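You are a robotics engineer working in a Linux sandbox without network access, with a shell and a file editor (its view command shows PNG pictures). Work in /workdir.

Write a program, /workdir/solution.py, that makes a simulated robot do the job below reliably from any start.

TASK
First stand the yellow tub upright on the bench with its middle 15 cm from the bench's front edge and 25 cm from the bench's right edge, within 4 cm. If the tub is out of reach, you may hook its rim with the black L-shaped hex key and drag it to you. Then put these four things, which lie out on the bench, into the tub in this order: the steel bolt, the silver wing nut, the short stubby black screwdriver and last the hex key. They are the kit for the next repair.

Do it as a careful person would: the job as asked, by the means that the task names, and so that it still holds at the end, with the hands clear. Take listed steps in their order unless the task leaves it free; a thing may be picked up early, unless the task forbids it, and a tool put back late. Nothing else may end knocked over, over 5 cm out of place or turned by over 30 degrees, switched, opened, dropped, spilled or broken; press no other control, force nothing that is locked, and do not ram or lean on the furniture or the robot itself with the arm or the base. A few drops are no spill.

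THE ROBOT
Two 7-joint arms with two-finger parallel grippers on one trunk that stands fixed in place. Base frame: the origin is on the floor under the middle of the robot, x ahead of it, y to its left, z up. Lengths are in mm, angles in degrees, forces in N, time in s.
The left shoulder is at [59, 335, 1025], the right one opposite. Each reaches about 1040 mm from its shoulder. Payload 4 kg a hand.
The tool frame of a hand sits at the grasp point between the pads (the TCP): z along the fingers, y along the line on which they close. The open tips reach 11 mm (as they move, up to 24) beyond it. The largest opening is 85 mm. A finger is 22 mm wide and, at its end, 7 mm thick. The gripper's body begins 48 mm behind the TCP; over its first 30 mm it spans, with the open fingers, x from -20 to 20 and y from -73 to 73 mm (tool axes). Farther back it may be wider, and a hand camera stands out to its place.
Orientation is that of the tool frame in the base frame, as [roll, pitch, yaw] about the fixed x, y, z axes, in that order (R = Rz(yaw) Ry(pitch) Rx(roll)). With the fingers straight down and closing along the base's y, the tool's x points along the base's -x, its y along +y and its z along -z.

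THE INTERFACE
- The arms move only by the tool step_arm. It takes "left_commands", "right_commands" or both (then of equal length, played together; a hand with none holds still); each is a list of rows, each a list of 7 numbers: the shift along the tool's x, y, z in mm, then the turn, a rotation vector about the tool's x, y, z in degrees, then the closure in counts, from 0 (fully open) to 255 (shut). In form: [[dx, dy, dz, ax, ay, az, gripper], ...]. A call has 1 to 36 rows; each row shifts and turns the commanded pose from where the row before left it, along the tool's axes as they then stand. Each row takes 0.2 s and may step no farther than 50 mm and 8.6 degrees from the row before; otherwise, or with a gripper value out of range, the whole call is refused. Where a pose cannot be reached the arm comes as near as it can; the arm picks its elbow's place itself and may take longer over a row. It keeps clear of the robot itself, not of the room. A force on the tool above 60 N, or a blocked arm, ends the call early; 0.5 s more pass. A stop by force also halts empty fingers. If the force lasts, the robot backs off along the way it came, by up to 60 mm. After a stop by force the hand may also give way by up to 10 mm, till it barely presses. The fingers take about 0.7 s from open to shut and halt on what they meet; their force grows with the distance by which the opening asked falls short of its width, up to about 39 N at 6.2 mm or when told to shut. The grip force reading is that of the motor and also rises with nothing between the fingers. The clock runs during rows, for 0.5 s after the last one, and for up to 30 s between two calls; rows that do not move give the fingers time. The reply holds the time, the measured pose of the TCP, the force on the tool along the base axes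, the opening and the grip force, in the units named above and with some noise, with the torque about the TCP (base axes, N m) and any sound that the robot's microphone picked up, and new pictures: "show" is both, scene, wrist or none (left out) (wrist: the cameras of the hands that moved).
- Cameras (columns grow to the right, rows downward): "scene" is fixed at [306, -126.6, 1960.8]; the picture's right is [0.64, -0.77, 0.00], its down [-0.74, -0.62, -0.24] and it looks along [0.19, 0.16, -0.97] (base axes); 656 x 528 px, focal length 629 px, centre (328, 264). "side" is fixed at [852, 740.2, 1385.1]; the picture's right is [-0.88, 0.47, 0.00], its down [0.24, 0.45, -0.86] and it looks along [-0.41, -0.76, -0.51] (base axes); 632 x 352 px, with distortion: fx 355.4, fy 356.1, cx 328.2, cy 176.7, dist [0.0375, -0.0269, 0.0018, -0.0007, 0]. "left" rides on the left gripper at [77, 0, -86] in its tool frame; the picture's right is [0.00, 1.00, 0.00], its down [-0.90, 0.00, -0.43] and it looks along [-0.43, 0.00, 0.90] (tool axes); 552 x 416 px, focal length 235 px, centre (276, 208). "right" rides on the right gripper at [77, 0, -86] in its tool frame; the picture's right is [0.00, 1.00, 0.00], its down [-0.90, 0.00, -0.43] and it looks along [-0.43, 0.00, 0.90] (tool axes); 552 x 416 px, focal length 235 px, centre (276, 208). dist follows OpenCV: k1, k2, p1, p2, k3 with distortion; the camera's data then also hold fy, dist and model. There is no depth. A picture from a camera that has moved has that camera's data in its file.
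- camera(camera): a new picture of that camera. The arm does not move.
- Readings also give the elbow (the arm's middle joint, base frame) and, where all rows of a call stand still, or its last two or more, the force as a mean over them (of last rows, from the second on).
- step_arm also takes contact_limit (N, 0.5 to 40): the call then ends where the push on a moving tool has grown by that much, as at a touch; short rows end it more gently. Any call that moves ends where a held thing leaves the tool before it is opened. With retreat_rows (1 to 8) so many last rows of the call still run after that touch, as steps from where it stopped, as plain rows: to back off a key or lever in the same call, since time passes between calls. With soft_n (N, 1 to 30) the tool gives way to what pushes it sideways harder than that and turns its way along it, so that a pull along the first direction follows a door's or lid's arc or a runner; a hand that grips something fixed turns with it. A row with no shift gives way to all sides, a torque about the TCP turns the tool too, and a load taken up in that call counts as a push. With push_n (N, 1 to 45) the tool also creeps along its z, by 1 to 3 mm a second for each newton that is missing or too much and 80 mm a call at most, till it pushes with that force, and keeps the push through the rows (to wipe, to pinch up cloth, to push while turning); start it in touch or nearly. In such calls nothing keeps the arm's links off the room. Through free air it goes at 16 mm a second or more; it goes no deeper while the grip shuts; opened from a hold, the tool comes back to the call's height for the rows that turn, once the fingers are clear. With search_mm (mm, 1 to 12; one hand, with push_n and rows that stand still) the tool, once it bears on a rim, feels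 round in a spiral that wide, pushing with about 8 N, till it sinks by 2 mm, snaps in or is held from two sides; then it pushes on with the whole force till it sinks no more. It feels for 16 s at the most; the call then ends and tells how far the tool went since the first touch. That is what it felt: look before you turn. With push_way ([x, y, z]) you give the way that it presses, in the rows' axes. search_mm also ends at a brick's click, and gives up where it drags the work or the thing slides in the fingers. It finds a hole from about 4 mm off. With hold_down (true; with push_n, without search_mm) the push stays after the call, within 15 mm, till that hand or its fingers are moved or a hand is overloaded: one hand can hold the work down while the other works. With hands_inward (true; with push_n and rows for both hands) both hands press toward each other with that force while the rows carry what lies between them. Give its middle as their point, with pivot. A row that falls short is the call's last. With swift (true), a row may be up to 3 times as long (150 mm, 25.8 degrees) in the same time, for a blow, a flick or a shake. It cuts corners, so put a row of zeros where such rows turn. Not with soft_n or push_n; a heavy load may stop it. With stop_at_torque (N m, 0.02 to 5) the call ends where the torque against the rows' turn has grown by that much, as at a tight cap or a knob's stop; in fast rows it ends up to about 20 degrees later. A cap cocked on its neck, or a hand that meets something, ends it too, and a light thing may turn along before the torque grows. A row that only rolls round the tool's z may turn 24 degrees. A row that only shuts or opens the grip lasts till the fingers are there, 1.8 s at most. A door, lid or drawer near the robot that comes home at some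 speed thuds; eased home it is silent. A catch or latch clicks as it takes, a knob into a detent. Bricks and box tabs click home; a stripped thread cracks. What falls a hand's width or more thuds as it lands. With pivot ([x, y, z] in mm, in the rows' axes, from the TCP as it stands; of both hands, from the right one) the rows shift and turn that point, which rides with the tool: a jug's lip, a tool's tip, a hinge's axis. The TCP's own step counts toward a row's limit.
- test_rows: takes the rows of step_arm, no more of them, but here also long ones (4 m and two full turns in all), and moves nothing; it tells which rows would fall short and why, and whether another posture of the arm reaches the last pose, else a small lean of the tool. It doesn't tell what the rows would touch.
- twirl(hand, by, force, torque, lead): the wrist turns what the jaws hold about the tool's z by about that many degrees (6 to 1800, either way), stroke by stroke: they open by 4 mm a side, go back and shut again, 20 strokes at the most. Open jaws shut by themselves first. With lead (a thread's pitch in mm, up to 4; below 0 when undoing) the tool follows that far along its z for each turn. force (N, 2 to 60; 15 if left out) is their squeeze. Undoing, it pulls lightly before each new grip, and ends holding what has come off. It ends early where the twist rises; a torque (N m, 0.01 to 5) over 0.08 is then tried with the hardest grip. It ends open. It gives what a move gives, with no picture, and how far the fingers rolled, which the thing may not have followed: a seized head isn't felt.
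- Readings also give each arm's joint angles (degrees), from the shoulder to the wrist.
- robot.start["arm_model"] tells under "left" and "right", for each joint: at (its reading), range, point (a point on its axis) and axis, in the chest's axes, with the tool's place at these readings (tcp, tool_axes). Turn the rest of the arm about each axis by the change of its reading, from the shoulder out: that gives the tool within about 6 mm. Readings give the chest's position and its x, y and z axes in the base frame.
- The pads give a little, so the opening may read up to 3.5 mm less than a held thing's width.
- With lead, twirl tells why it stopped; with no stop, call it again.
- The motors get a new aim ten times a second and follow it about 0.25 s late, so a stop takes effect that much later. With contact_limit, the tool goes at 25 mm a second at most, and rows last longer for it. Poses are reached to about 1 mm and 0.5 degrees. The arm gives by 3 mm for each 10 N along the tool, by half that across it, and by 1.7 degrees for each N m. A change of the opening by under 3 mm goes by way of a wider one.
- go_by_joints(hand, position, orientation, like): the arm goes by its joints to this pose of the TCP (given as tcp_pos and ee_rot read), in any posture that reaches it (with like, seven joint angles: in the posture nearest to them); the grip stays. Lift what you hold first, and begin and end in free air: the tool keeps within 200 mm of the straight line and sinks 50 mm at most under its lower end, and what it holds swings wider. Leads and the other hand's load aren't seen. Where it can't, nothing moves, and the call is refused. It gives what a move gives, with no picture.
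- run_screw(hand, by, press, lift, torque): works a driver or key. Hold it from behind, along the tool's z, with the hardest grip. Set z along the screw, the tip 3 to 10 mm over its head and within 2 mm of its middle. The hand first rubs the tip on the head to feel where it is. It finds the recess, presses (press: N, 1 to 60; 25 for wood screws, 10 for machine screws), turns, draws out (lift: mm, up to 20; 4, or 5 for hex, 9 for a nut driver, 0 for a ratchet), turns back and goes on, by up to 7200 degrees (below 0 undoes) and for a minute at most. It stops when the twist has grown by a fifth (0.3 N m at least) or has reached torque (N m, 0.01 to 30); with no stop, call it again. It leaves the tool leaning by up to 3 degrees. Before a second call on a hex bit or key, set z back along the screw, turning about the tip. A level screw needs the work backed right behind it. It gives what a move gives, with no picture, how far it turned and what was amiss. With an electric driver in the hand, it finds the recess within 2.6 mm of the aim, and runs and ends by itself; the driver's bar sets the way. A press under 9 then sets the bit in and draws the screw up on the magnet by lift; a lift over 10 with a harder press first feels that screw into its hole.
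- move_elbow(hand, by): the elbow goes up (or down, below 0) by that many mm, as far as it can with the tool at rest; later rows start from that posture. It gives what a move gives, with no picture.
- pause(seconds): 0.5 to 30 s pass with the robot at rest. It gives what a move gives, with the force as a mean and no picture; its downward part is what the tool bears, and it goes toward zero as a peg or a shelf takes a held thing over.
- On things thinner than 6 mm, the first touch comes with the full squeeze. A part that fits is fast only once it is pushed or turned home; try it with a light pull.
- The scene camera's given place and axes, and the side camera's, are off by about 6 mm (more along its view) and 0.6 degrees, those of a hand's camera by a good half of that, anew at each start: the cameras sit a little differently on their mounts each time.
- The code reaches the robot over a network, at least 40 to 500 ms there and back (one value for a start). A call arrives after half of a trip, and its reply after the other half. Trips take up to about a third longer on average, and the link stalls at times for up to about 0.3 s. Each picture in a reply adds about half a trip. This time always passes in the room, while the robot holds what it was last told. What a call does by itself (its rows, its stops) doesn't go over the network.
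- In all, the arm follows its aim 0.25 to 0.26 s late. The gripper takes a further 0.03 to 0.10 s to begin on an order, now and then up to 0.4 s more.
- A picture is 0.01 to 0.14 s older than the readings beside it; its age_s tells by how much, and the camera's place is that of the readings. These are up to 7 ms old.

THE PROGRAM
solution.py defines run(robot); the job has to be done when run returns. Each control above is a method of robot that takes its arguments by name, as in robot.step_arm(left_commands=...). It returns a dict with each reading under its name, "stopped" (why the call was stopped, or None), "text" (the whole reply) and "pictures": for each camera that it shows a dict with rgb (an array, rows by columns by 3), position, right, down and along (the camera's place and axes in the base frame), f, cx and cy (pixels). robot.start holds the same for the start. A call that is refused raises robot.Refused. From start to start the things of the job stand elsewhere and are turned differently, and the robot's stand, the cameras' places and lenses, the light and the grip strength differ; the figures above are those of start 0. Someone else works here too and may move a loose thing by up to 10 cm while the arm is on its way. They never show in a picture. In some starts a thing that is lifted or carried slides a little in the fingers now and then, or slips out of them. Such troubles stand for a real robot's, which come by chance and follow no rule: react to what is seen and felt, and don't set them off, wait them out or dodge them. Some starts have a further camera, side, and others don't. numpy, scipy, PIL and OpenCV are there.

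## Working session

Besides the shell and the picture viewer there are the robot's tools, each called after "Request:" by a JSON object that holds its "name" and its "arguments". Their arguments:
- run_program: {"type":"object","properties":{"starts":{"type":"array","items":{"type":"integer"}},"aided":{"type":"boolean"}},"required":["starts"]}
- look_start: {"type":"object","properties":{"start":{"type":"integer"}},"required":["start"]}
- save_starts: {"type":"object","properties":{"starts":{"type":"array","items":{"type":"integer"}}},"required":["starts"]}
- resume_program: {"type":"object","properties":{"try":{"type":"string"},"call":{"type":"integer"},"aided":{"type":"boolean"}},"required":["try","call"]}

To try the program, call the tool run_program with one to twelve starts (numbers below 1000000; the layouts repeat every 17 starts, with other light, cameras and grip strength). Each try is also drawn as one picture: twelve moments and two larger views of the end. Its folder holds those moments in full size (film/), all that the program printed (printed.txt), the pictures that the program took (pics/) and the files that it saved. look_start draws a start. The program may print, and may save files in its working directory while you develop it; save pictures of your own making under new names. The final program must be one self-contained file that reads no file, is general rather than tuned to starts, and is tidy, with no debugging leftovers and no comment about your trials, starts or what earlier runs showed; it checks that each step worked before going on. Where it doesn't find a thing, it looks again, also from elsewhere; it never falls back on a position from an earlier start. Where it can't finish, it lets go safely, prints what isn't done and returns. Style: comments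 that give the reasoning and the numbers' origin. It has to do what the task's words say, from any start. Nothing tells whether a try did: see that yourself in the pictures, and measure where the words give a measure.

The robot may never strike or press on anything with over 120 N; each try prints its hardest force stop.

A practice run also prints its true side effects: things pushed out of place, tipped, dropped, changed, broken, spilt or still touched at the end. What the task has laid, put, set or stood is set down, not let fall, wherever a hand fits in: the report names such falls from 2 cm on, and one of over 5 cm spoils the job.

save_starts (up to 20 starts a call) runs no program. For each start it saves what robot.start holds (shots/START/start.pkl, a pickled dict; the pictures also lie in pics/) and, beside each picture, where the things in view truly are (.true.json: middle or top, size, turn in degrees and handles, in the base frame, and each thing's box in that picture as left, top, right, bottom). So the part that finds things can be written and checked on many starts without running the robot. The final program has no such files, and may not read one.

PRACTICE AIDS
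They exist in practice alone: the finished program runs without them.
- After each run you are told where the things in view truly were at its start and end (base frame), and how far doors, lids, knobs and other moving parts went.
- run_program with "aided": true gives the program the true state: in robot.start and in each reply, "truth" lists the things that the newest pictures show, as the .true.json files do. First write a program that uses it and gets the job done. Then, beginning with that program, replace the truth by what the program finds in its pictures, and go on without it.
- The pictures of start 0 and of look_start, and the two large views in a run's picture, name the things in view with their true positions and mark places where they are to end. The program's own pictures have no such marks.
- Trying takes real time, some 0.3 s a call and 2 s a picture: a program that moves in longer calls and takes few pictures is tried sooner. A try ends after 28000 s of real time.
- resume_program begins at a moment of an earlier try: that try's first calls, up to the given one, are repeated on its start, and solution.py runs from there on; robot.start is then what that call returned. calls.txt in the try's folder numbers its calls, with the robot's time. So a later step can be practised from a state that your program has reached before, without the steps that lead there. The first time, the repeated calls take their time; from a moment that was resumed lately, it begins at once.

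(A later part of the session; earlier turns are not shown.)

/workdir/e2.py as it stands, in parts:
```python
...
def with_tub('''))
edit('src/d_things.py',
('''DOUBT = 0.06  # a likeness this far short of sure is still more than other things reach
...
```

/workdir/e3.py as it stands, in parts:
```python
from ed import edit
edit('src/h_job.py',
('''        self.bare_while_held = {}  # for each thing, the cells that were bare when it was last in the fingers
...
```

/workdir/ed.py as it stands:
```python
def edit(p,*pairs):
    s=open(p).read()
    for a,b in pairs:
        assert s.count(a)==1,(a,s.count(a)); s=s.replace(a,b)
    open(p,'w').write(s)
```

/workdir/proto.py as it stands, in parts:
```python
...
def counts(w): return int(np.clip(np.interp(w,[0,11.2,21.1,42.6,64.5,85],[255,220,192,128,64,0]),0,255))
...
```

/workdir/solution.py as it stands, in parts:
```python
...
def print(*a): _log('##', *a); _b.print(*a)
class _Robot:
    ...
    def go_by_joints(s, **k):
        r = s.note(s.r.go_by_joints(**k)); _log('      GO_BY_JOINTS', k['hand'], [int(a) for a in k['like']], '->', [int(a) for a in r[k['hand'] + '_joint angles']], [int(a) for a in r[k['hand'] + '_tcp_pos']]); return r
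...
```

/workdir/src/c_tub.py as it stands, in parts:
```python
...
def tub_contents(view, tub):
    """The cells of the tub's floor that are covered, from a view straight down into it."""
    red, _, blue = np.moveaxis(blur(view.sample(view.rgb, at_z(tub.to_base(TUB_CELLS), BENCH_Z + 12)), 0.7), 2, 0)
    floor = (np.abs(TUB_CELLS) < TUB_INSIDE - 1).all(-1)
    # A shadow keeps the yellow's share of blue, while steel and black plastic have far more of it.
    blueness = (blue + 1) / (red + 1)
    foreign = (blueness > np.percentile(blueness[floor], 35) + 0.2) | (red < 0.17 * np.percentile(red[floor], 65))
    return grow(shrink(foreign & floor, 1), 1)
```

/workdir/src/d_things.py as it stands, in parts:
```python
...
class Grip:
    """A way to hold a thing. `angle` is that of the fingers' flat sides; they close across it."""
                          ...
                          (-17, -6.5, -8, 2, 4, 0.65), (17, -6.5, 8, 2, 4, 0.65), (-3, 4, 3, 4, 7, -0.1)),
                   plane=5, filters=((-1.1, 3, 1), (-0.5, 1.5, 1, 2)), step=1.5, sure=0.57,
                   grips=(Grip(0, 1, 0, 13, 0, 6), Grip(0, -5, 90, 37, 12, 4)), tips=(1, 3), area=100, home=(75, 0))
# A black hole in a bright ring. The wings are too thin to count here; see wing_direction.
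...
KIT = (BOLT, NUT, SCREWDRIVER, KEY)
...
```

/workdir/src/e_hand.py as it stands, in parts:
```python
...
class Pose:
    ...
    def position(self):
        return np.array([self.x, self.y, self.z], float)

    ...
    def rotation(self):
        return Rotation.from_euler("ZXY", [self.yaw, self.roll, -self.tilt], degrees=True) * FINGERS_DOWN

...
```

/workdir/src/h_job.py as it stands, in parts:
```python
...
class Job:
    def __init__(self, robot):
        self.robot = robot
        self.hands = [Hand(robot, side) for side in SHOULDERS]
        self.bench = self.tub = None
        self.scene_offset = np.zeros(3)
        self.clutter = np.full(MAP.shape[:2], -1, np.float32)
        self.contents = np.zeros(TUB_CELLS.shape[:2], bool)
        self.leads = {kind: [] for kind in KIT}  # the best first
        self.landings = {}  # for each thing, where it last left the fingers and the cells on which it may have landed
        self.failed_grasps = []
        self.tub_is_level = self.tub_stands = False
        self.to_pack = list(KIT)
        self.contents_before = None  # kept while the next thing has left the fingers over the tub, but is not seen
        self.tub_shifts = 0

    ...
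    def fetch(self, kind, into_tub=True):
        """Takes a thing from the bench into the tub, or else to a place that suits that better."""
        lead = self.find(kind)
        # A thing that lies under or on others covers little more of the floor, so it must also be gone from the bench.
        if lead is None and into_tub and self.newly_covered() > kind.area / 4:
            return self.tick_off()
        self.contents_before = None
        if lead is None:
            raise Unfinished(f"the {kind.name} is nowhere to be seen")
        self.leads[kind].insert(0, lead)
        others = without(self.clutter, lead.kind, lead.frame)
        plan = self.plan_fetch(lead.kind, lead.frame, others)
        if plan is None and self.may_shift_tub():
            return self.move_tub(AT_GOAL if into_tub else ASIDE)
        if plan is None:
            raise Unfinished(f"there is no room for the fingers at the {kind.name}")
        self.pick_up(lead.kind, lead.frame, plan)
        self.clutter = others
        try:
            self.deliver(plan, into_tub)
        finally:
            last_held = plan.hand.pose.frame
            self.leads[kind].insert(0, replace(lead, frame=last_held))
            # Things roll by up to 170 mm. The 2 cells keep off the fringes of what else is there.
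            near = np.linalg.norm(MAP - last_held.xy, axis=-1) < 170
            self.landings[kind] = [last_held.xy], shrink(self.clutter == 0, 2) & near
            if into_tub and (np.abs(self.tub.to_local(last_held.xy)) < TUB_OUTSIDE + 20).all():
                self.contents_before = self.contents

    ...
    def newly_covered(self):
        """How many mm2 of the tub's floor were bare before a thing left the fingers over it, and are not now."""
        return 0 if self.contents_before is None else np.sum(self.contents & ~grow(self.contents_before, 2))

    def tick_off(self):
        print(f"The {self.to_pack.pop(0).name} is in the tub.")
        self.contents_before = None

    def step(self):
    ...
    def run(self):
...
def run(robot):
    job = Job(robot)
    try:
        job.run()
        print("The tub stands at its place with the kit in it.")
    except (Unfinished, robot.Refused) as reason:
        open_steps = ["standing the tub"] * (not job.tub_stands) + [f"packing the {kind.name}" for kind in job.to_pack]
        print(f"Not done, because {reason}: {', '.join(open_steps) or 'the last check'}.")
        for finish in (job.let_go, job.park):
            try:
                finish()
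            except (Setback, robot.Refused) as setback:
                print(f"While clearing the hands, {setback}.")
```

```bash
cd /workdir && cat src/e_hand.py src/f_relief.py
```

```text
# ---------------------------------------------------------------------------------------------- the hands

SHOULDERS = {"left": np.array([59, 335, 1025.0]), "right": np.array([59, -335, 1025.0])}
UPPER_ARM, FOREARM, WRIST_TO_TCP = 420.8, 314.3, 309.5  # between the joints of the robot's arm model
CAMERA = np.array([77, 0, -86.0])  # in the tool frame
FINGERS_DOWN = Rotation.from_euler("x", 180, degrees=True)
OPEN = 85
LET_GO = 9  # by how much the fingers open to let a thing go
TRAVEL_Z = BENCH_Z + 135  # the tips then pass over the tallest thing on the bench, a fan of 102 mm
SWING_Z = TRAVEL_Z + 60  # a move by joints may sink by 50 mm
TOUCH = 3  # N, some five times the force reading's noise


@dataclass(frozen=True)
class Pose:
    """A pose of the TCP. With the fingers down, `yaw` points to the camera's side; `tilt` leans the fingers
    that way and `roll` to the left of it."""
    x: float
    y: float
    z: float
    yaw: float
    tilt: float = 0.0
    roll: float = 0.0

    @property
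    def position(self):
        return np.array([self.x, self.y, self.z], float)

    @property
    def rotation(self):
        return Rotation.from_euler("ZXY", [self.yaw, self.roll, -self.tilt], degrees=True) * FINGERS_DOWN

    @property
    def frame(self):
        return Frame(self.x, self.y, self.yaw)

    def to_base(self, points):
        return self.rotation.apply(np.array(points, float)) + self.position

    def leaning(self, points):
        """Points of the tool frame as offsets from the TCP, leaning as in this pose but at yaw 0."""
        return Pose(0, 0, 0, 0, self.tilt, self.roll).to_base(points)

    def with_point_at(self, point, place):
        """The same orientation, shifted so that a point of the tool frame comes to a place."""
        return Pose(*(np.asarray(place, float) - self.rotation.apply(np.array(point, float))),
                    self.yaw, self.tilt, self.roll)

    def at(self, z):
        return replace(self, z=z)


def twist(side, pose):
    """The yaw against the direction from the shoulder, which is about what the last joint has to turn."""
    return wrap(pose.yaw - heading(pose.position - SHOULDERS[side]))


def in_reach(side, pose):
    """Whether an arm can take a pose, and also come down into it from the travelling height."""
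    fingers = pose.rotation.apply([0, 0, 1.0])
    for z in (pose.z, max(pose.z, TRAVEL_Z)):
        wrist = pose.at(z).position - WRIST_TO_TCP * fingers - SHOULDERS[side]
        span = np.linalg.norm(wrist)
        # The elbow's range allows 228 to 735 mm; the last joint turns 175 degrees either way, the one before 117.
        if not 250 < span < 720 or abs(twist(side, pose)) > 140:
            return False
        bend = np.arccos((span ** 2 + FOREARM ** 2 - UPPER_ARM ** 2) / (2 * span * FOREARM))
        slope = np.arcsin(wrist[2] / span) - bend
        if np.array([*unit(heading(wrist)) * np.cos(slope), np.sin(slope)]) @ fingers < np.cos(np.radians(110)):
            return False
    return True


def strain(side, pose):
    """A cost that keeps the arm away from the ends of its range: about 4 at either of them."""
    return (twist(side, pose) / 70) ** 2 + (distance(pose.position, SHOULDERS[side]) / 400) ** 2


def tip_reach(width):
    """How far the fingertips stand beyond the TCP. They swing on an arc, from 24 mm when shut to 11 when open."""
    return float(np.interp(width, (0, 20, 32, 50, 65, 75, 85), (24, 24, 23.3, 21.3, 18, 15, 11)))


def pad_box(width, side, margin=0.0):
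    """The corners of a finger's end (22 by 7.5 by 37 mm) in the tool frame."""
    tip = tip_reach(width)
    return box((-11 - margin, 11 + margin), side * (width / 2 + np.array([-margin, 7.5 + 3 * margin])),
               (tip - 37, tip + margin))


def finger_covers(width):
    """Outlines of what hides the bench from the hand's camera: the gripper's body, the fingers' ends and their links."""
    covers = [box((-90, 24), (-200, 200), (-70, -44))]
    for side in (-1, 1):
        knuckle = box((-90, 20), (side * (width / 2 - 2), side * 200), [tip_reach(width) - 36])
        covers += [pad_box(width, side, 2), np.vstack([knuckle, box((-90, 20), [0], [-60])])]
    return covers


@functools.lru_cache(maxsize=None)
def hand_points(width):
    """Points in the tool frame on every part of the hand that can meet something on the way down."""
    # A finger's outer side, as measured in pictures: how far out from the pad it is at which distance from the tip.
    out, back = (0, 7.5, 7.6, 16.5, 24.5, 31.5, 36.5, 41.5, 46.5, 52), (0, 0, 37, 41, 44, 49, 56, 62, 67, 80)
    tip, points = tip_reach(width), []
    for step in np.arange(0, len(out) - 0.9, 1 / 3):
        y, z = np.interp(step, range(len(out)), out), np.interp(step, range(len(out)), back)
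        thick = 11 if z < 37 else 18
        points.append(box(np.linspace(-thick, thick, 7), np.array([-1, 1]) * min(width / 2 + y, 73), [tip - z]))
    points.append(box(np.linspace(-20, 20, 7), np.linspace(-40, 40, 13), [-48]))  # the gripper's body
    points.append(box(np.linspace(-45, 95, 20), np.linspace(-45, 45, 13), [-72]))  # the wrist and the camera
    return np.vstack(points)


def camera_offset(view, brightest, pose):
    """By how much a hand's camera sits off its given place (along its own axes), or None if that is not clear.

    The open fingers are at a known place, and at about the distance at which things are grasped. In the
    brightest value that each pixel has had they stand dark against whatever was behind them.
    """
    drawn, found = [], []
    for side in (-1, 1):
        corners = view.pixels(pose.to_base(pad_box(OPEN, side) - (2, 0, 1.5)))  # less its rounded edges
        model = np.ones(brightest.shape, np.float32)
        cv2.fillConvexPoly(model, cv2.convexHull((corners * 16).round().astype(np.int32)), 0, shift=4)
        tip = pose.to_base([0, side * OPEN / 2, tip_reach(OPEN)])
        column, row = view.pixels(tip).round().astype(int)
        fit = cv2.matchTemplate(brightest[row - 42:row + 46, column - 34:column + 35],  # 20 px are 10 mm
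                                blur(model, 1)[row - 22:row + 26, column - 14:column + 15], cv2.TM_CCOEFF_NORMED)
        _, score, _, peak = cv2.minMaxLoc(cv2.resize(fit, None, fx=5, fy=5, interpolation=cv2.INTER_CUBIC))
        if score < 0.85:
            return None
        drawn.append(view.pixels(tip) - view.centre)
        found.append(drawn[-1] + (np.array(peak) - 2) / 5 - 20)
    depth = (tip - view.eye) @ view.axes[2]
    true_depth = depth * (drawn[1][0] - drawn[0][0]) / (found[1][0] - found[0][0])
    return np.array([*(np.mean(drawn, 0) * depth - np.mean(found, 0) * true_depth) / view.focal, depth - true_depth])


@dataclass(frozen=True, eq=False)
class Load:
    """What a hand holds. It stays as level as it lay, so the hand's lean is that of the grasp throughout."""
    width: float  # between the pads
    slack: float
    points: np.ndarray  # under it, as offsets from the TCP at yaw 0
    rest_z: float  # of the TCP, when the load lies on the bench

    @classmethod
    def of(cls, points, grasp, grip):
        return cls(grip.width, grip.slack, grasp.frame.to_local(points) - (0, 0, grasp.z), grasp.z)


class Hand:
    def __init__(self, robot, side):
        self.robot, self.side = robot, side
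        self.mirror = -1 if side == "left" else 1  # the sense in which joints 1 and 7 turn the hand
        self.reading = robot.start
        self.closure = 0
        self.load = None
        self.parked = False
        self.brightest, self.offset = 0, np.zeros(3)
        self.calibrate(robot.start["pictures"][side])

    @property
    def width(self):
        return self.reading[f"{self.side}_gripper_width"]

    @property
    def joints(self):
        return self.reading[f"{self.side}_joint angles"]

    @property
    def pose(self):
        rotation = Rotation.from_euler("xyz", self.reading[f"{self.side}_ee_rot"], degrees=True)
        yaw, roll, tilt = (rotation * FINGERS_DOWN).as_euler("ZXY", degrees=True)
        return Pose(*self.reading[f"{self.side}_tcp_pos"], yaw, -tilt, roll)

    def calibrate(self, picture):
        if self.width > OPEN - 1:
            grey = np.asarray(picture["rgb"], np.float32).mean(2)
            self.brightest = np.maximum(self.brightest, np.minimum(grey / np.median(grey[:len(grey) // 2]), 1))
            offset = camera_offset(View(picture), self.brightest, self.pose)
            self.offset = self.offset if offset is None else offset

    def look(self):
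        picture = self.robot.camera(camera=self.side)["pictures"][self.side]
        self.calibrate(picture)
        return View(picture, [self.pose.to_base(cover) for cover in finger_covers(self.width)], self.offset)

    def play(self, rows, **options):
        """Runs rows in calls of 36 at most, and tells whether something stopped them."""
        for first in range(0, len(rows), 36):
            commands = [[*map(float, row), self.closure] for row in rows[first:first + 36]]
            self.reading = self.robot.step_arm(**{f"{self.side}_commands": commands}, **options)
            if self.load and self.width < self.load.width / 2:
                self.load = None
                raise Setback("the load slipped out of the fingers")
            if self.reading["stopped"]:
                return True
        return False

    def open_to(self, width):
        """Sets the opening; the table gives the closure counts at which these openings were read."""
        closure = int(np.interp(width, (0, 11.2, 21.1, 42.6, 64.5, OPEN), (255, 220, 192, 128, 64, 0)))
        if closure != self.closure:
            self.closure, self.load = closure, None
            self.play([np.zeros(6)] * 3)

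    def grip(self, load):
        """Shuts the fingers. The width at which they halt tells whether they have what they were meant to."""
        opening = self.width
        self.open_to(0)
        if abs(self.width - load.width) > load.slack or self.width < load.width / 2:
            found = self.width
            self.open_to(opening)
            raise Setback(f"the fingers halted at {found} mm instead of {load.width} mm")
        self.load = load

    def between(self, start, end, step, level):
        """Poses from after `start` up to `end`, no more than `step` mm and 7.5 degrees apart.

        With `level` the lean turns with the hand, as a load needs it; else it keeps its way in the room, for reach.
        """
        turn_from = twist(self.side, start)
        if abs(turn_from) > 120 and turn_from * self.mirror * self.joints[6] < 0 and start == self.pose:
            turn_from -= 360 * np.sign(turn_from)  # near half a turn, the joint tells which way it is wound
        # The yaw changes so that the last joint does not pass its end, even if that is the longer way round.
        swing = wrap(heading(end.position - SHOULDERS[self.side]) - heading(start.position - SHOULDERS[self.side]))
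        turn = swing + twist(self.side, end) - turn_from
        leans = np.array([(start.tilt, start.roll), (end.tilt, end.roll)])
        if not level:
            leans = np.array([Frame(0, 0, pose.yaw).to_base(lean) for pose, lean in zip((start, end), leans)])
        # The farther the hand leans, the more the three angles can add up to.
        angle = np.hypot(turn, distance(*leans)) * (1 + np.radians(np.linalg.norm(leans, axis=1).max()) ** 2 / 2)
        count = int(max(np.linalg.norm(end.position - start.position) / step, angle / 7.5)) + 1
        poses = []
        for share in np.linspace(0, 1, count + 1)[1:]:
            yaw, lean = start.yaw + share * turn, leans[0] + share * (leans[1] - leans[0])
            lean = lean if level else Frame(0, 0, yaw).to_local(lean)
            poses.append(Pose(*(start.position + share * (end.position - start.position)), yaw, *lean))
        return poses

    def move(self, waypoints, step=40, **options):
        """Goes through waypoints in straight lines, and tells whether something stopped it."""
        self.parked = False
        rows, last = [], self.pose
        for waypoint in waypoints:
            for pose in self.between(last, waypoint, step, level=self.load is not None):
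                back = last.rotation.inv()
                rows.append([*back.apply(pose.position - last.position), *(back * pose.rotation).as_rotvec(True)])
                last = pose
        return self.play(rows + [np.zeros(6)] * (0 if options else 2), **options)

    def miss(self, goal):
        """How far the hand is from a pose, in mm or in degrees, whichever is more."""
        turn = np.degrees((self.pose.rotation.inv() * goal.rotation).magnitude())
        return max(np.linalg.norm(self.pose.position - goal.position), turn)

    def move_freely(self, waypoints, step=40):
        if self.move(waypoints, step):
            raise Setback(f"the {self.side} arm was stopped ({self.reading['stopped']})")

    def settle(self, goal):
        """Rows count from the commanded pose, not from the measured one, which leaves a few mm after a long way.
        Short moves take them out."""
        for tolerance in (1.2, 2.5):
            if tolerance < self.miss(goal) < 15:
                self.move_freely([goal])
        if self.miss(goal) > 5:
            raise Setback(f"the {self.side} arm did not reach its pose")

    def unwind(self, goal):
        """Goes to above a pose by joints, into the posture with the elbow straight up."""
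        self.move_freely([self.pose.at(max(self.pose.z, SWING_Z))])
        goal = goal.at(max(goal.z, SWING_Z))
        first, last = heading(goal.position - SHOULDERS[self.side]), twist(self.side, goal)
        try:
            self.reading = self.robot.go_by_joints(
                hand=self.side, position=goal.position.tolist(), orientation=goal.rotation.as_euler("xyz", True).tolist(),
                like=[self.mirror * first, 30, 0, 80, 0, 70, self.mirror * last])
        except self.robot.Refused as refusal:
            raise Setback(f"the {self.side} arm could not be unwound") from refusal

    def travel(self, goal):
        """Takes the empty hand to a pose at travelling height or above."""
        self.withdraw()
        self.move_freely([goal])
        # Over many rows joints 1 and 3 wind up against each other, till one of them is at its end.
        if abs(self.joints[2]) > 60 or self.miss(goal) > 15:
            self.unwind(goal)
            self.move_freely([goal])
        self.settle(goal)

    def lower(self, goal):
        """Goes down until the pose is reached or something is touched, and tells how far above it the hand is."""
        self.move([goal], contact_limit=TOUCH)
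        return self.pose.z - goal.z

    def withdraw(self):
        """Goes straight up, slowly, so that nothing close to the fingers is flicked away."""
        if self.pose.z < TRAVEL_Z - 5:
            self.move([self.pose.at(TRAVEL_Z)], step=15)

    def carry(self, way):
        self.move_freely(way[:1], step=12)
        self.move_freely(way[1:], step=25)
        self.settle(way[-1])

    def set_down(self, release, highest=np.inf):
        """Lowers the load until it is borne, and lets go unless the TCP is then still above `highest`."""
        # A load that has sagged in the fingers touches early, and a second push turns it back.
        if self.lower(release.at(release.z - 3)) > 13:
            self.lower(release.at(release.z - 3))
        if self.pose.z > highest:
            raise Setback("the load met something before it was low enough")
        self.open_to(max(self.width + LET_GO, 14))
        self.withdraw()

    def let_go(self):
        """Frees and raises the hand. A load that is still held is lowered until it is borne."""
        if self.load:
            self.set_down(self.pose.at(self.load.rest_z))
        if self.width < 5:
            self.open_to(14)
        self.withdraw()

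    def park(self):
        """Out to the side, clear of the other arm and of the scene camera's view."""
        if not self.parked:
            self.travel(Pose(320, -620 * self.mirror, 1050, -47 * self.mirror))
            self.parked = True


# ---------------------------------------------------------------------------------------------- what is in the way
# Heights above the bench top are kept in cells of 2 mm, with -1 where nothing has been seen yet. One picture cannot
# tell a height, so each thing is given that of the tallest thing of its breadth on this bench.

MAP = lattice(np.arange(-200, 1200, 2), np.arange(-1000, 1000, 2))
HEIGHT_BY_BREADTH = ((0, 18), (18, 34), (44, 105))  # bolt, screwdriver and fan
DRAWERS = 600  # from the front edge; they hang over the bench from 620 on


def cells(points):
    """The numbers of the map's cells under points."""
    column, row = np.moveaxis(np.rint((np.asarray(points)[..., :2] - MAP[0, 0]) / 2).astype(int), -1, 0)
    return row * MAP.shape[1] + column


def heights_of(mask, step):
    return np.max([grow(shrink(mask, breadth / 2 / step), (breadth / 2 + 2) / step) * np.float32(height)
                   for breadth, height in HEIGHT_BY_BREADTH], 0)


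def note_clutter(clutter, view, bench, centre, half):
    """Enters into a map what a view shows round a centre, the tub excepted."""
    patch = Patch(view, bench, np.round(centre / 2) * 2, half // 2 * 2, 6, 2)
    # Stains and shadows are soft and at most 45 % darker than the bench, while things are sharp, dark or coloured.
    thin_dark = cv2.morphologyEx(patch.shade, cv2.MORPH_BLACKHAT, disc(3))
    thin_bright = cv2.morphologyEx(patch.shade, cv2.MORPH_TOPHAT, disc(3))
    seen = shrink(patch.usable, 4)
    foreign = ((thin_dark > 0.3) | (thin_bright > 0.3) | (patch.shade < -0.6) | (patch.tint > 0.1)) & seen
    foreign = shrink(grow(foreign, 3), 3)  # highlights leave holes
    labels, _ = ndimage.label(foreign)
    foreign &= np.bincount(labels.ravel())[labels] > 20  # specks are marks in the bench top; the nut has 50 cells
    clutter.put(cells(patch.points[seen]), heights_of(foreign, 2)[seen], mode="clip")


def without(clutter, kind, thing):
    """A map with a thing taken out, and with it its deep shadow, which adjoins it and is up to 16 mm wide."""
    near = np.abs(MAP - thing.xy).max(-1) < 90
    gap = np.full(clutter.shape, np.inf)
    gap[near] = body_gap(kind, thing.to_local(MAP[near]))
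    labels, _ = ndimage.label((gap < 16) & (clutter > 0) | (gap < 2))
    return clutter * (labels != labels.take(cells(thing.xy)))


def limited_to(area, view):
    """A view in which only some cells of the map show; all of them if `area` is None."""
    if area is not None:
        view = copy.copy(view)
        pixels = lattice(range(view.clear.shape[1]), range(view.clear.shape[0]))
        view.clear = view.clear * area.take(cells(view.on_plane(pixels, BENCH_Z + 5)), mode="clip")
    return view


def with_tub(clutter, tub, contents):
    """A map with the tub in it. Its walls are drawn 3 mm thicker each way, for the errors of camera and arm."""
    near = np.abs(MAP - tub.xy).max(-1) < 100
    points = tub.to_local(MAP[near])
    column, row = np.clip(np.rint(points - TUB_CELLS[0, 0]), 0, np.array(contents.shape[::-1]) - 1).astype(int).T
    floor = TUB_FLOOR + heights_of(contents, 1)[row, column]
    notch = (points[:, 0] > 0) & (np.abs(points[:, 1]) < NOTCH_HALF_WIDTH - 3)
    inside = (np.abs(points) < TUB_INSIDE - 3).all(1) & (points[:, 0] > LEDGE + 3 - TUB_INSIDE[0])
    tub_heights = np.where(inside, floor, np.where(notch, NOTCH_HEIGHT, TUB_HEIGHT))
    heights = clutter.copy()
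    heights[near] = np.where((np.abs(points) < TUB_OUTSIDE + 3).all(1), tub_heights, clutter[near])
    return heights


def lowest_z(heights, places, yaw, offsets):
    """How far down the TCP can go at each place before one of the points that ride with it meets something."""
    offsets = Frame(0, 0, yaw).to_base(offsets)
    under = cells(np.atleast_2d(places))[:, None] + cells(offsets + (*MAP[0, 0], 0))
    return BENCH_Z + (heights.take(under, mode="clip") - offsets[:, 2].astype(np.float32)).max(1)
```

```bash
cd /workdir && cat src/g_plans.py; cat build.py; cat sum2.py
```

```text
# ---------------------------------------------------------------------------------------------- plans
# Costs are roughly in mm of height from which a thing would be let go, so that they can be added.

# A wall is 3 mm thick. One that stands askew keeps the pads up to 7 mm farther apart until the tub is lifted.
TUB_GRIPS = ([Grip(x, y, 0, 3, abs(x) / 25, 7) for x in range(-50, 51, 25) for y in (-47.5, 47.5)]
             + [Grip(x, y, 90, 3, 4, 7) for x in (-77, 77) for y in (-20, 0, 20)])
TUB_OPENING = 36
HIGHEST_RELEASE = 40  # of a thing's underside: on top of the screwdriver, and no higher than the notch


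@dataclass(frozen=True, eq=False)
class Plan:
    cost: float
    hand: Hand
    grasp: Pose
    opening: float
    load: Load
    release: Pose = None  # the lowest that the hand may go; it stops sooner where its load is borne
    highest: float = np.inf  # if the TCP is stopped above this, the load is not where it should be


def viewpoint(side, target, span):
    """The least strained pose that shows a point from a distance, with its cost; None if it is out of reach.

    The point is seen 12 degrees off the fingers' direction, where it is in the middle of what they leave free.
    """
    sight = CAMERA + span * np.array([-np.sin(np.radians(12)), 0, np.cos(np.radians(12))])
    options = []
    for turn, tilt in itertools.product((0, -60, 60, -120, 120), (12, 0, 20, 28, 36, 44, 52)):
        pose = Pose(0, 0, 0, heading(target - SHOULDERS[side]) + turn, tilt).with_point_at(sight, target)
        pose = pose.at(max(pose.z, TRAVEL_Z))
        if in_reach(side, pose):
            options.append((strain(side, pose) + abs(tilt - 12) / 4, pose))
    return min(options, key=lambda option: option[0], default=None)


def can_carry(hand, start, end):
    return all(in_reach(hand.side, pose) for pose in hand.between(start, end, 40, level=True))


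def tub_grasps(hands, tub, heights):
    """Ways to pinch a wall of the tub, the best first. Leaning within the wall's plane adds up to 240 mm of reach."""
    bottom = tub.to_base(box(np.linspace(-79, 79, 21), np.linspace(-49, 49, 13), [BENCH_Z]))
    plans = []
    for hand, grip, turn, tilt in itertools.product(hands, TUB_GRIPS, (0, 180), range(-50, 51, 10)):
        top = NOTCH_HEIGHT if grip.x > TUB_INSIDE[0] else TUB_HEIGHT
        # The tips go 30 mm under the rim. A tub that slips while it is lifted over something then leaves the
        # fingers, which ends the move, and is not dragged on.
        aim = (*tub.to_base([grip.x, grip.y]), BENCH_Z + top - 12)
        pose = Pose(0, 0, 0, tub.yaw + grip.angle + turn, tilt).with_point_at((0, 0, tip_reach(0) - 18), aim)
        if in_reach(hand.side, pose):
            free_z = lowest_z(heights, pose.position, pose.yaw, pose.leaning(hand_points(TUB_OPENING)))[0] + 3
            short = max(free_z - pose.z, 0)
            if short < 8:
                pose = pose.at(pose.z + short)
                cost = grip.cost + abs(tilt) / 8 + short / 2 + strain(hand.side, pose)
                plans.append(Plan(cost, hand, pose, TUB_OPENING, Load.of(bottom, pose, grip)))
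    return sorted(plans, key=lambda plan: plan.cost)


def tub_places(bench, clutter, things, leeway):
    """For each turn of the tub its best free place within `leeway` of the goal, as (cost, frame).

    The task leaves the turn free. It is used, with the leeway, to leave the fingers room round the `things`
    (points) that are still to be picked up: 65 mm, which is half of the hand's breadth at the rim.
    """
    footprint = box(np.linspace(-85, 85, 43), np.linspace(-55, 55, 28), [0])
    shifts = lattice(*[np.linspace(-leeway, leeway, 9)] * 2).reshape(-1, 2)
    on_bench = (GOAL + shifts).min(1) > np.hypot(*TUB_OUTSIDE)
    shifts = shifts[(np.linalg.norm(shifts, axis=1) <= leeway) & on_bench]
    middles = bench.to_base(GOAL + shifts)
    places = []
    for yaw in bench.yaw + np.arange(0, 360, 10):
        free = lowest_z(clutter, middles, yaw, footprint) <= BENCH_Z
        beyond = np.abs(Frame(0, 0, yaw).to_local(things[:, :2] - middles[:, None])) - TUB_OUTSIDE
        room = np.linalg.norm(np.maximum(beyond, 0), axis=-1).min(1, initial=65)
        costs = np.where(free, np.linalg.norm(shifts, axis=1) / 5 + (65 - room) / 2, np.inf)
        if free.any():
            places.append((costs.min(), Frame(*middles[costs.argmin()], yaw)))
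    return places


def plan_tub(grasps, tub, places):
    """The best pair of grasp and place that one hand can join; None if there is none."""
    plans = []
    for plan, (cost, place) in itertools.product(grasps, places):
        x, y = place.to_base(tub.to_local(plan.grasp.frame.xy))
        release = replace(plan.grasp, x=x, y=y, yaw=plan.grasp.yaw + place.yaw - tub.yaw)
        cost += plan.cost + strain(plan.hand.side, release) + abs(wrap(place.yaw - tub.yaw)) / 90
        plans.append(replace(plan, cost=cost, release=release))
    plans.sort(key=lambda plan: plan.cost)
    return next((plan for plan in plans if can_carry(plan.hand, plan.grasp, plan.release)), None)


def thing_grasps(hands, kind, thing, heights):
    """Ways to take a thing from the bench without touching anything else, the best first."""
    points = thing.to_base(underside(kind))
    leans = itertools.product((0, -12, 12, -25, 25, -38, 38), (0, -12, 12))
    plans = []
    for hand, grip, turn, (tilt, roll) in itertools.product(hands, kind.grips, (0, 180), list(leans)):
        # A tilted pad has only one corner down at the thing, so the aim shifts toward that corner.
        pose = Pose(0, 0, 0, thing.yaw + thing.flip * grip.angle + turn, tilt, roll)
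        pose = pose.with_point_at((-0.18 * tilt, 0, tip_reach(grip.width)), (*thing.to_base([grip.x, grip.y]), 0))
        pads = np.vstack([pad_box(grip.width, side) for side in (-1, 1)])
        pose = pose.at(BENCH_Z + kind.tips[0] - pose.leaning(pads)[:, 2].min())
        upper_pad = kind.tips[0] + (grip.width + 7.5) * abs(np.sin(np.radians(roll)))
        if upper_pad > kind.tips[1] or not in_reach(hand.side, pose):
            continue
        for spare, tightness in ((20, 0), (11, 5)):
            opening = grip.width + spare
            swept = box(np.linspace(-11, 11, 7), np.linspace(-opening / 2, opening / 2, 9), [tip_reach(opening)])
            offsets = pose.leaning(np.vstack([hand_points(opening), swept]))
            short = max(lowest_z(heights, pose.position, pose.yaw, offsets)[0] - pose.z, 0)
            if upper_pad + short <= kind.tips[1]:
                grasp = pose.at(pose.z + short)
                cost = grip.cost + tightness + abs(tilt) / 3 + abs(roll) / 2 + strain(hand.side, pose)
                plans.append(Plan(cost, hand, grasp, opening, Load.of(points, grasp, grip)))
                break
    return sorted(plans, key=lambda plan: plan.cost)


def with_release(plan, kind, tub, heights):
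    """The plan completed by the place and turn at which the thing gets lowest into the tub, if there is any."""
    places = MAP[::2, ::2][np.abs(MAP[::2, ::2] - tub.xy).max(-1) < 90]
    places = places[(np.abs(tub.to_local(places)) < TUB_INSIDE - 8).all(1)]
    hand = plan.grasp.leaning(hand_points(plan.load.width + LET_GO))
    options = []
    for yaw in tub.yaw + np.arange(0, 360, 10):
        load_z = lowest_z(heights, places, yaw, plan.load.points)
        fits = load_z < plan.load.rest_z + HIGHEST_RELEASE
        if fits.any():
            hand_z = np.maximum(lowest_z(heights, places[fits], yaw, hand), plan.load.rest_z + TUB_FLOOR)
            height = np.maximum(load_z[fits], hand_z) - plan.load.rest_z
            x, y = tub.to_local(places[fits] + Frame(0, 0, yaw).to_base(plan.load.points[:, :2].mean(0))).T
            costs = np.maximum(height / 2, height - 9) + np.hypot(x - kind.home[0], np.abs(y) - kind.home[1]) / 5
            best = costs.argmin()
            release = Pose(*places[fits][best], hand_z[best], yaw, plan.grasp.tilt, plan.grasp.roll)
            if height[best] < HIGHEST_RELEASE:
                # The 15 mm allow for a load that sags; the rim and the notch would stop it higher.
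                options.append(replace(plan, cost=plan.cost + costs[best] + strain(plan.hand.side, release),
                                       release=release, highest=plan.load.rest_z + height[best] + 15))
    options.sort(key=lambda option: option.cost)
    return next((option for option in options if can_carry(plan.hand, plan.grasp, option.release)),
                replace(plan, cost=plan.cost + 1000))


def carrying_way(hand, goal, bench, heights, lift, clearance):
    """Waypoints that take a hand's load to above a pose: at least `lift` over the bench, `clearance` over things.

    What slips should not fall far, nor on anything, so the way bends round things where it can and keeps low.
    It never sinks, which would press a load that has slid in the fingers on the bench.
    """
    start, rest_z = hand.pose, hand.load.rest_z
    heights = cv2.dilate(heights, disc(6))  # the arm cuts corners by up to 12 mm
    offsets = np.vstack([hand.load.points, start.leaning(hand_points(hand.load.width))])
    goal = goal.at(start.z)
    straight = hand.between(start, goal, 18, level=True)
    middle = straight[len(straight) // 2]
    ways = []
    for dx, dy in itertools.product(range(-180, 181, 45), repeat=2):
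        via = replace(middle, x=middle.x + dx, y=middle.y + dy)
        if (dx or dy) and not (bench.to_local(via.frame.xy).min() > 80 and in_reach(hand.side, via)):
            continue
        way = [start, *hand.between(start, via, 18, level=True), *hand.between(via, goal, 18, level=True)]
        needed = np.array([lowest_z(heights, pose.position, pose.yaw, offsets)[0] for pose in way]) - rest_z
        lifts = np.maximum.accumulate(np.where(needed > 4, needed + clearance, lift))
        lifts = np.append(lifts[1:], lifts[-1])  # it rises one waypoint ahead
        lengths = np.array([distance(a.position, b.position) for a, b in zip(way, way[1:])])
        ways.append((lengths @ (lifts[1:] + 10), [pose.at(rest_z + up) for pose, up in zip(way, lifts)]))
    ways = [way for _, way in sorted(ways, key=lambda way: way[0])]
    return next((way for way in ways if all(in_reach(hand.side, pose) for pose in way)), ways[0])


def free_spot(hand, bench, heights):
    """A pose that lays a hand's load on the bench with room all round, as near to the goal as that allows."""
    start, goal = hand.pose, bench.to_base(GOAL)
    spots = bench.to_base(lattice(np.arange(80, 400, 15), np.arange(80, 700, 15))).reshape(-1, 2)
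    spots = sorted((spot for spot in spots if distance(spot, goal) > 190), key=lambda spot: distance(spot, goal))
    for room in (50, 20):
        roomy = cv2.dilate(heights, disc(room / 2))
        for spot in spots:
            yaw = heading(spot - SHOULDERS[hand.side][:2]) + twist(hand.side, start)
            pose = Pose(*spot, hand.load.rest_z, yaw, start.tilt, start.roll)
            if lowest_z(roomy, spot, yaw, hand.load.points)[0] < pose.z + 1 and can_carry(hand, start, pose):
                return pose
    return start.at(hand.load.rest_z)
import glob,sys
s=''.join(open(f).read() for f in sorted(glob.glob('/workdir/src/*.py')))
if sys.argv[1]=='dev':
    h=open('/workdir/harness.txt').read()
    if len(sys.argv)>2: h=h.replace('_run = run',open(sys.argv[2]).read()+'\n_run = run')
    s+=h
open('/workdir/solution.py','w').write(s); compile(s,'solution.py','exec'); print(len(s.splitlines()),'lines')
import sys,re
for run in sys.argv[1:]:
    L=open(run+'/log.txt').read().split('\n'); print('=====',run,[l for l in L if 'real' in l][-1:])
    line=''
    for i,l in enumerate(L):
        t=l[:6].strip(); b=l[7:].strip(); o=None
        if b.startswith('refine_corner'): o='corner '+b.split('=>')[1].strip()
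        elif b.startswith('leads'): o=b.split()[1][:4]+' '+'/'.join(re.findall(r'\[(\d\.\d+t?) ',b)[:2])
        elif b.startswith('look_into_tub  =>'):
            m=re.match(r'look_into_tub  => (\S+) \S+ area (\d+)(.*)',b); o=f'tub(mis {m[1]} A{m[2]}{m[3]})'
        elif b.startswith('examine  =>'): o='ex '+re.sub(r'F\(.*?\)\]| tilt 0','',b[13:])
        elif b.startswith(('plan_fetch','plan_tub')):
            m=re.search(r'Plan\((\S+) (\w)\w+ P\(.*?,.*?,(.*?)\|.*?,(.*?),(.*?)\) open (\S+) w (\S+) -> (?:P\(.*?,.*?,(.*?)\||None)',b)
            o='plan None' if not m else f'plan {m[1]} {m[2]} lean {m[4]},{m[5]} w{m[7]}/{m[6]} dz {"None" if m[8] is None else round(float(m[8])-float(m[3]))}'
        elif b.startswith('sight') and ' 100 [' in b: o='low '+re.search(r'\[(\S+)',L[i-1])[1]+'/'+re.search(r'\[(\S+)',b)[1]
        elif b.startswith('tub_is_seen_at'): o='seen '+b.split('[')[-1].strip(']').replace(' ','/') if ' n 0' not in b else 'seen none'
        elif b.startswith('tub_has_left') and 'True' in b: o='LEFT'
        elif b.startswith('carrying_way'): o='way '+b.split('WAY bend ')[1].replace('lifts ','')
        elif b.startswith('GO_BY'): o='UNWIND'
        elif b.startswith('free_spot'): o='ASIDE'
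        elif b.startswith('grip'): o='grip '+re.search(r' w (\S+)',b)[1]
        elif b.startswith('lower') and float(b.split('=>')[1].split()[0])>2: o='low@'+b.split('=>')[1].split()[0]
        elif b.startswith('REPLY') and "['touch']" not in b: o='!!'+b[8:130] if line.count('!!')<3 else None
        elif b.startswith('##'): o=b.replace('Looking again, because','') if 'is in the tub' not in b else 'IN'
        elif b.startswith(('fetch ','move_tub')) and '=>' not in b: print(line); line=t+' '+b.upper()+':'
        elif 'Traceback' in l: o='\n'.join(L[i:])
        if o: line+=' '+o+';'
    print(line)
```

```bash
cd /workdir && cat > e90.py <<'EOF'
from ed import edit
edit('src/c_tub.py',
('''    # A shadow keeps the yellow's share of blue, while steel and black plastic have far more of it.
    blueness = (blue + 1) / (red + 1)
    foreign = (blueness > np.percentile(blueness[floor], 35) + 0.2) | (red < 0.17 * np.percentile(red[floor], 65))
''','''    # A shadow keeps the yellow's share of blue, while steel and black plastic have far more of it. Where the red is
    # overexposed the share rises on the bare floor too, so there only what is nearly white counts.
    blueness = (blue + 1) / (red + 1)
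    limit = np.where(red > 235, 0.8, np.percentile(blueness[floor], 35) + 0.2)
    foreign = (blueness > limit) | (red < 0.17 * np.percentile(red[floor], 65))
'''))
edit('src/d_things.py',
('step=1.5, sure=0.57,\n                   grips=(Grip(0, 1,','step=1.5, sure=0.6,\n                   grips=(Grip(0, 1,'))
edit('src/h_job.py',
('''        self.to_pack = list(KIT)
''','''        self.to_pack, self.unconfirmed = list(KIT), []
'''),
('''        # A thing that lies under or on others covers little more of the floor, so it must also be gone from the bench.
        if lead is None and into_tub and self.newly_covered() > kind.area / 4:
            return self.tick_off()
        self.contents_before = None
        if lead is None:
''','''        # A thing that has left the fingers over the tub may show badly in there: under or on others it covers little
        # more of the floor, and steel can mirror the yellow. Then it counts that it is not on the bench either.
        if into_tub and self.contents_before is not None:
            if lead is None or (lead.margin < 0 and self.newly_covered() > kind.area):
                return self.tick_off(seen=self.newly_covered() > kind.area / 4)
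        if lead is None:
'''),
('''        self.clutter = others
        try:
''','''        self.clutter, self.contents_before = others, None
        try:
'''),
('''    def tick_off(self):
        print(f"The {self.to_pack.pop(0).name} is in the tub.")
        self.contents_before = None
''','''    def tick_off(self, seen=True):
        kind, self.contents_before = self.to_pack.pop(0), None
        if seen:
            print(f"The {kind.name} is in the tub.")
        else:
            print(f"The {kind.name} was let go over the tub and is not on the bench, but it does not show in the tub.")
            self.unconfirmed.append(kind)
'''),
('''        job.run()
        print("The tub stands at its place with the kit in it.")
''','''        job.run()
        print("All steps are done and the tub stands at its place.")
'''),
('''                print(f"While clearing the hands, {setback}.")
''','''                print(f"While clearing the hands, {setback}.")
    for kind in job.unconfirmed:
        print(f"Not confirmed: that the {kind.name} is in the tub.")
'''))
edit('src/e_hand.py',
('''    """Outlines of what hides the bench from the hand's camera: the gripper's body, the fingers' ends and their links."""''',
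 '''    """Outlines of what hides the bench from a hand's camera: the gripper's body, the fingers and their links."""'''),
('''        try:
            self.reading = self.robot.go_by_joints(
                hand=self.side, position=goal.position.tolist(), orientation=goal.rotation.as_euler("xyz", True).tolist(),
                like=[self.mirror * first, 30, 0, 80, 0, 70, self.mirror * last])
''','''        try:
            self.reading = self.robot.go_by_joints(hand=self.side, position=goal.position.tolist(),
                                                   orientation=goal.rotation.as_euler("xyz", True).tolist(),
                                                   like=[self.mirror * first, 30, 0, 80, 0, 70, self.mirror * last])
'''))
EOF
python3 e90.py && python3 build.py final && awk 'length>120{print FILENAME": "FNR": "length}' solution.py; python3 -m pyflakes solution.py 2>&1 | head; cat harness.txt; python3 build.py dev
```

```text
1481 lines
python3.13: No module named pyflakes


# ================================================================ development harness (not in the final file)
import pickle as _pk, time as _t, traceback as _tb, builtins as _b
_LOG = open('log.txt', 'w'); _DATA = []; _S = dict(time=0, truth={}, label='', r=None)
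_WATCH = ('parts tub', 'bolt', 'wing nut', 'stubby screwdriver', 'large hex key', 'pencil', 'fan plug', 'marker')
def _f(x):
    if isinstance(x, (float, np.floating)): return f'{x:.2f}' if abs(x) < 2 else f'{x:.0f}' if abs(x) > 30 else f'{x:.1f}'
    if isinstance(x, Kind): return x.name
    if isinstance(x, Hand): return x.side
    if isinstance(x, Lead): return f'[{x.likeness:.2f}{"t" if x.kind is TOPPLED_NUT else ""} {_f(x.frame)}]'
    if isinstance(x, Frame): return f'F({x.x:.0f},{x.y:.0f},{wrap(x.yaw):.0f}{",m" if x.flip<0 else ""})'
    if isinstance(x, Pose): return f'P({x.x:.0f},{x.y:.0f},{x.z:.1f}|{wrap(x.yaw):.0f},{x.tilt:.0f},{x.roll:.0f})'
    if isinstance(x, Plan): return f'Plan({x.cost:.1f} {x.hand.side} {_f(x.grasp)} open {x.opening} w {x.load.width} -> {_f(x.release)})'
    if isinstance(x, Load): return f'Load({x.width})'
    if isinstance(x, np.ndarray): return _f(x.tolist()) if x.size < 5 else '.'
    if isinstance(x, (list, tuple)): return '[' + ' '.join(map(_f, x)) + ']' if len(x) < 6 else f'[{len(x)}]'
    if x is None or isinstance(x, (int, str, bool, np.bool_, np.integer)): return str(x)
    return '.'
def _log(*a): _b.print(f"{_S['time']:6.1f}", *a, file=_LOG, flush=True)
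def print(*a): _log('##', *a); _b.print(*a)
class _Robot:
    def __init__(s, r): s.r = r; s.start = r.start; s.Refused = r.Refused; s.note(r.start)
    def note(s, r):
        _S['time'] = r.get('time', _S['time']); T = _S['truth']
        for t in r.get('truth', []) or []:
            if not t.get('centre') or t['centre'][2] > 980: continue
            o = T.get(t['name'])
            if t['name'] in _WATCH and (o is None or np.linalg.norm(np.subtract(t['centre'], o['centre'])) > 2.5 or abs(wrap(t.get('yaw', 0) - o.get('yaw', 0))) > 4):
                _log('      TRUTH', t['name'], [int(c) for c in t['centre']], t.get('yaw'), 'tilt', t.get('tilt'), t.get('foot_top_z'))
                T[t['name']] = t
            elif o is None or t['name'] not in _WATCH: T[t['name']] = t
            _S.setdefault('now', {})[t['name']] = t
        _S.setdefault('last', {}).update({k: v for k, v in r.items() if k.startswith(('left_', 'right_'))}); L = _S['last']
        for k, p in (r.get('pictures') or {}).items():
            if k != 'side': _DATA.append(dict(label=_S['label'], time=_S['time'], cam=k, pic=p, truth=dict(_S.get('now', {})), width=L.get(k + '_gripper_width'), tcp=L.get(k + '_tcp_pos'), rot=L.get(k + '_ee_rot')))
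        extra = [l for l in r['text'].split('\n') if l and not l.startswith(('time', 'left_', 'right_', 'chest', 'left joints', 'right joints', 'pictures', 'taken'))]
        if extra and r is not s.start: _log('      REPLY', [e[:150] if 'changed by as much' not in e else 'touch' for e in extra])
        return r
    def camera(s, **k):
        r = s.note(s.r.camera(**k)); _log('      pic', len(_DATA) - 1, k['camera']); return r
    def step_arm(s, **k):
        r = s.note(s.r.step_arm(**k))
        for side in ('left', 'right'):
            j = r[side + '_joint angles']
            if side + '_commands' in k and (_S.get('joints') or abs(j[2]) > 70 or abs(j[0]) > 130): _log('      JOINTS', side, [int(a) for a in j], [int(a) for a in r[side + '_tcp_pos']], [int(a) for a in r[side + '_elbow']])
        return r
    def go_by_joints(s, **k):
        r = s.note(s.r.go_by_joints(**k)); _log('      GO_BY_JOINTS', k['hand'], [int(a) for a in k['like']], '->', [int(a) for a in r[k['hand'] + '_joint angles']], [int(a) for a in r[k['hand'] + '_tcp_pos']]); return r
    def test_rows(s, **k): return s.r.test_rows(**k)
    def move_elbow(s, **k): return s.note(s.r.move_elbow(**k))
def _wrap(owner, name, before=False):
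    fn = owner[name] if isinstance(owner, dict) else getattr(owner, name)
    def w(*a, **k):
        args = ' '.join(x for x in map(_f, a) if x != '.')
        if before: _log(name, args); old = _S['label']; _S['label'] = name + ' ' + args[:12]
        try: r = fn(*a, **k)
        finally:
            if before: _S['label'] = old
        more = ''
        if name == 'fit_tub': _S['misfit'] = r[1]
        if name == 'look_into_tub': more = f'{_f(a[0].tub)} area {a[0].contents.sum()}'; r = _S.get('misfit')
        if name in ('grip', 'lower', 'carry', 'set_down'): h = a[0]; more = f'{_f(h.pose)} w {h.width} F {h.reading[h.side+"_wrist_force"]}'
        if name == 'examine' and r is not None:
            t = _S.get('now', {}).get({'screwdriver': 'stubby screwdriver', 'hex key': 'large hex key'}.get(a[1].name, a[1].name))
            if t:
                c = r.frame.to_base([0, 17.5]) if a[1] is KEY else r.frame.xy; m = 1 if a[1].turns == 360 else 2
                more = f"ERR {a[1].name} {_f(Frame(*t['centre'][:2], t['yaw']).to_local(c))} {wrap(m * (r.frame.yaw - t['yaw'])) / m:.0f} tilt {t['tilt']}"
        if name == 'look_into_tub' and 'parts tub' in _S.get('now', {}):
            t = _S['now']['parts tub']; more += f" ERR {distance(t['centre'], a[0].tub.xy):.1f} {wrap(a[0].tub.yaw + 90 - t['yaw']):.0f} at {_f(a[0].bench.to_local(a[0].tub.xy))}"
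        if name in ('tub_is_seen_at', 'tub_has_left'):
            o = tub_outline(a[0]); more = f'n {len(o)} ' + (_f(np.percentile(overshoot(a[0], o, a[1]), [10, 50, 90])) if len(o) else '')
        if name == 'note_leads': _log('      leads', a[1].name, _f(a[0].leads[a[1]]))
        if name == 'carrying_way':
            P = np.array([p.position for p in r]); d = P[-1, :2] - P[0, :2]; n = np.array([-d[1], d[0]]) / max(np.linalg.norm(d), 1)
            more = f"WAY bend {np.abs((P[:, :2] - P[0, :2]) @ n).max():.0f} lifts {'/'.join(f'{v}x{len(list(g))}' for v, g in itertools.groupby((P[:, 2] - a[0].load.rest_z).round().astype(int)))}"
        _log('  ' + name, '' if before else args, '=>', _f(r), more); return r
    if isinstance(owner, dict): owner[name] = w
    else: setattr(owner, name, w)
for _n in ('fit_tub', 'refine_corner', 'guess_corners', 'plan_tub', 'tub_is_seen_at', 'tub_has_left', 'free_spot', 'carrying_way'): _wrap(globals(), _n)
for _n in ('look_into_tub', 'examine', 'survey', 'move_tub', 'fetch', 'note_leads'): _wrap(Job, _n, True)
for _n in ('plan_fetch',): _wrap(Job, _n)
_wrap(Hand, 'set_down', True)
for _n in ('lower', 'grip', 'carry'): _wrap(Hand, _n)
_sg = sightings
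def sightings(view, bench, kind, centre, half, count=1, like=None, inset=5):
    r = _sg(view, bench, kind, centre, half, count, like, inset)
    if count == 1: _log('      sight', kind.name, half, _f(r[0]))
    return r
_lk = Hand.look
def _look(s):
    v = _lk(s); _DATA[-1]['offset'] = s.offset; return v
Hand.look = _look
_run = run
def run(robot):
    t0 = _t.time()
    #HOOK
    try: _run(_Robot(robot))
    except Exception: _log(_tb.format_exc()); raise
    finally:
        _log('real', _t.time() - t0, 'cpu', _t.process_time()); _pk.dump(_DATA, open('data.pkl', 'wb'))
1582 lines
```

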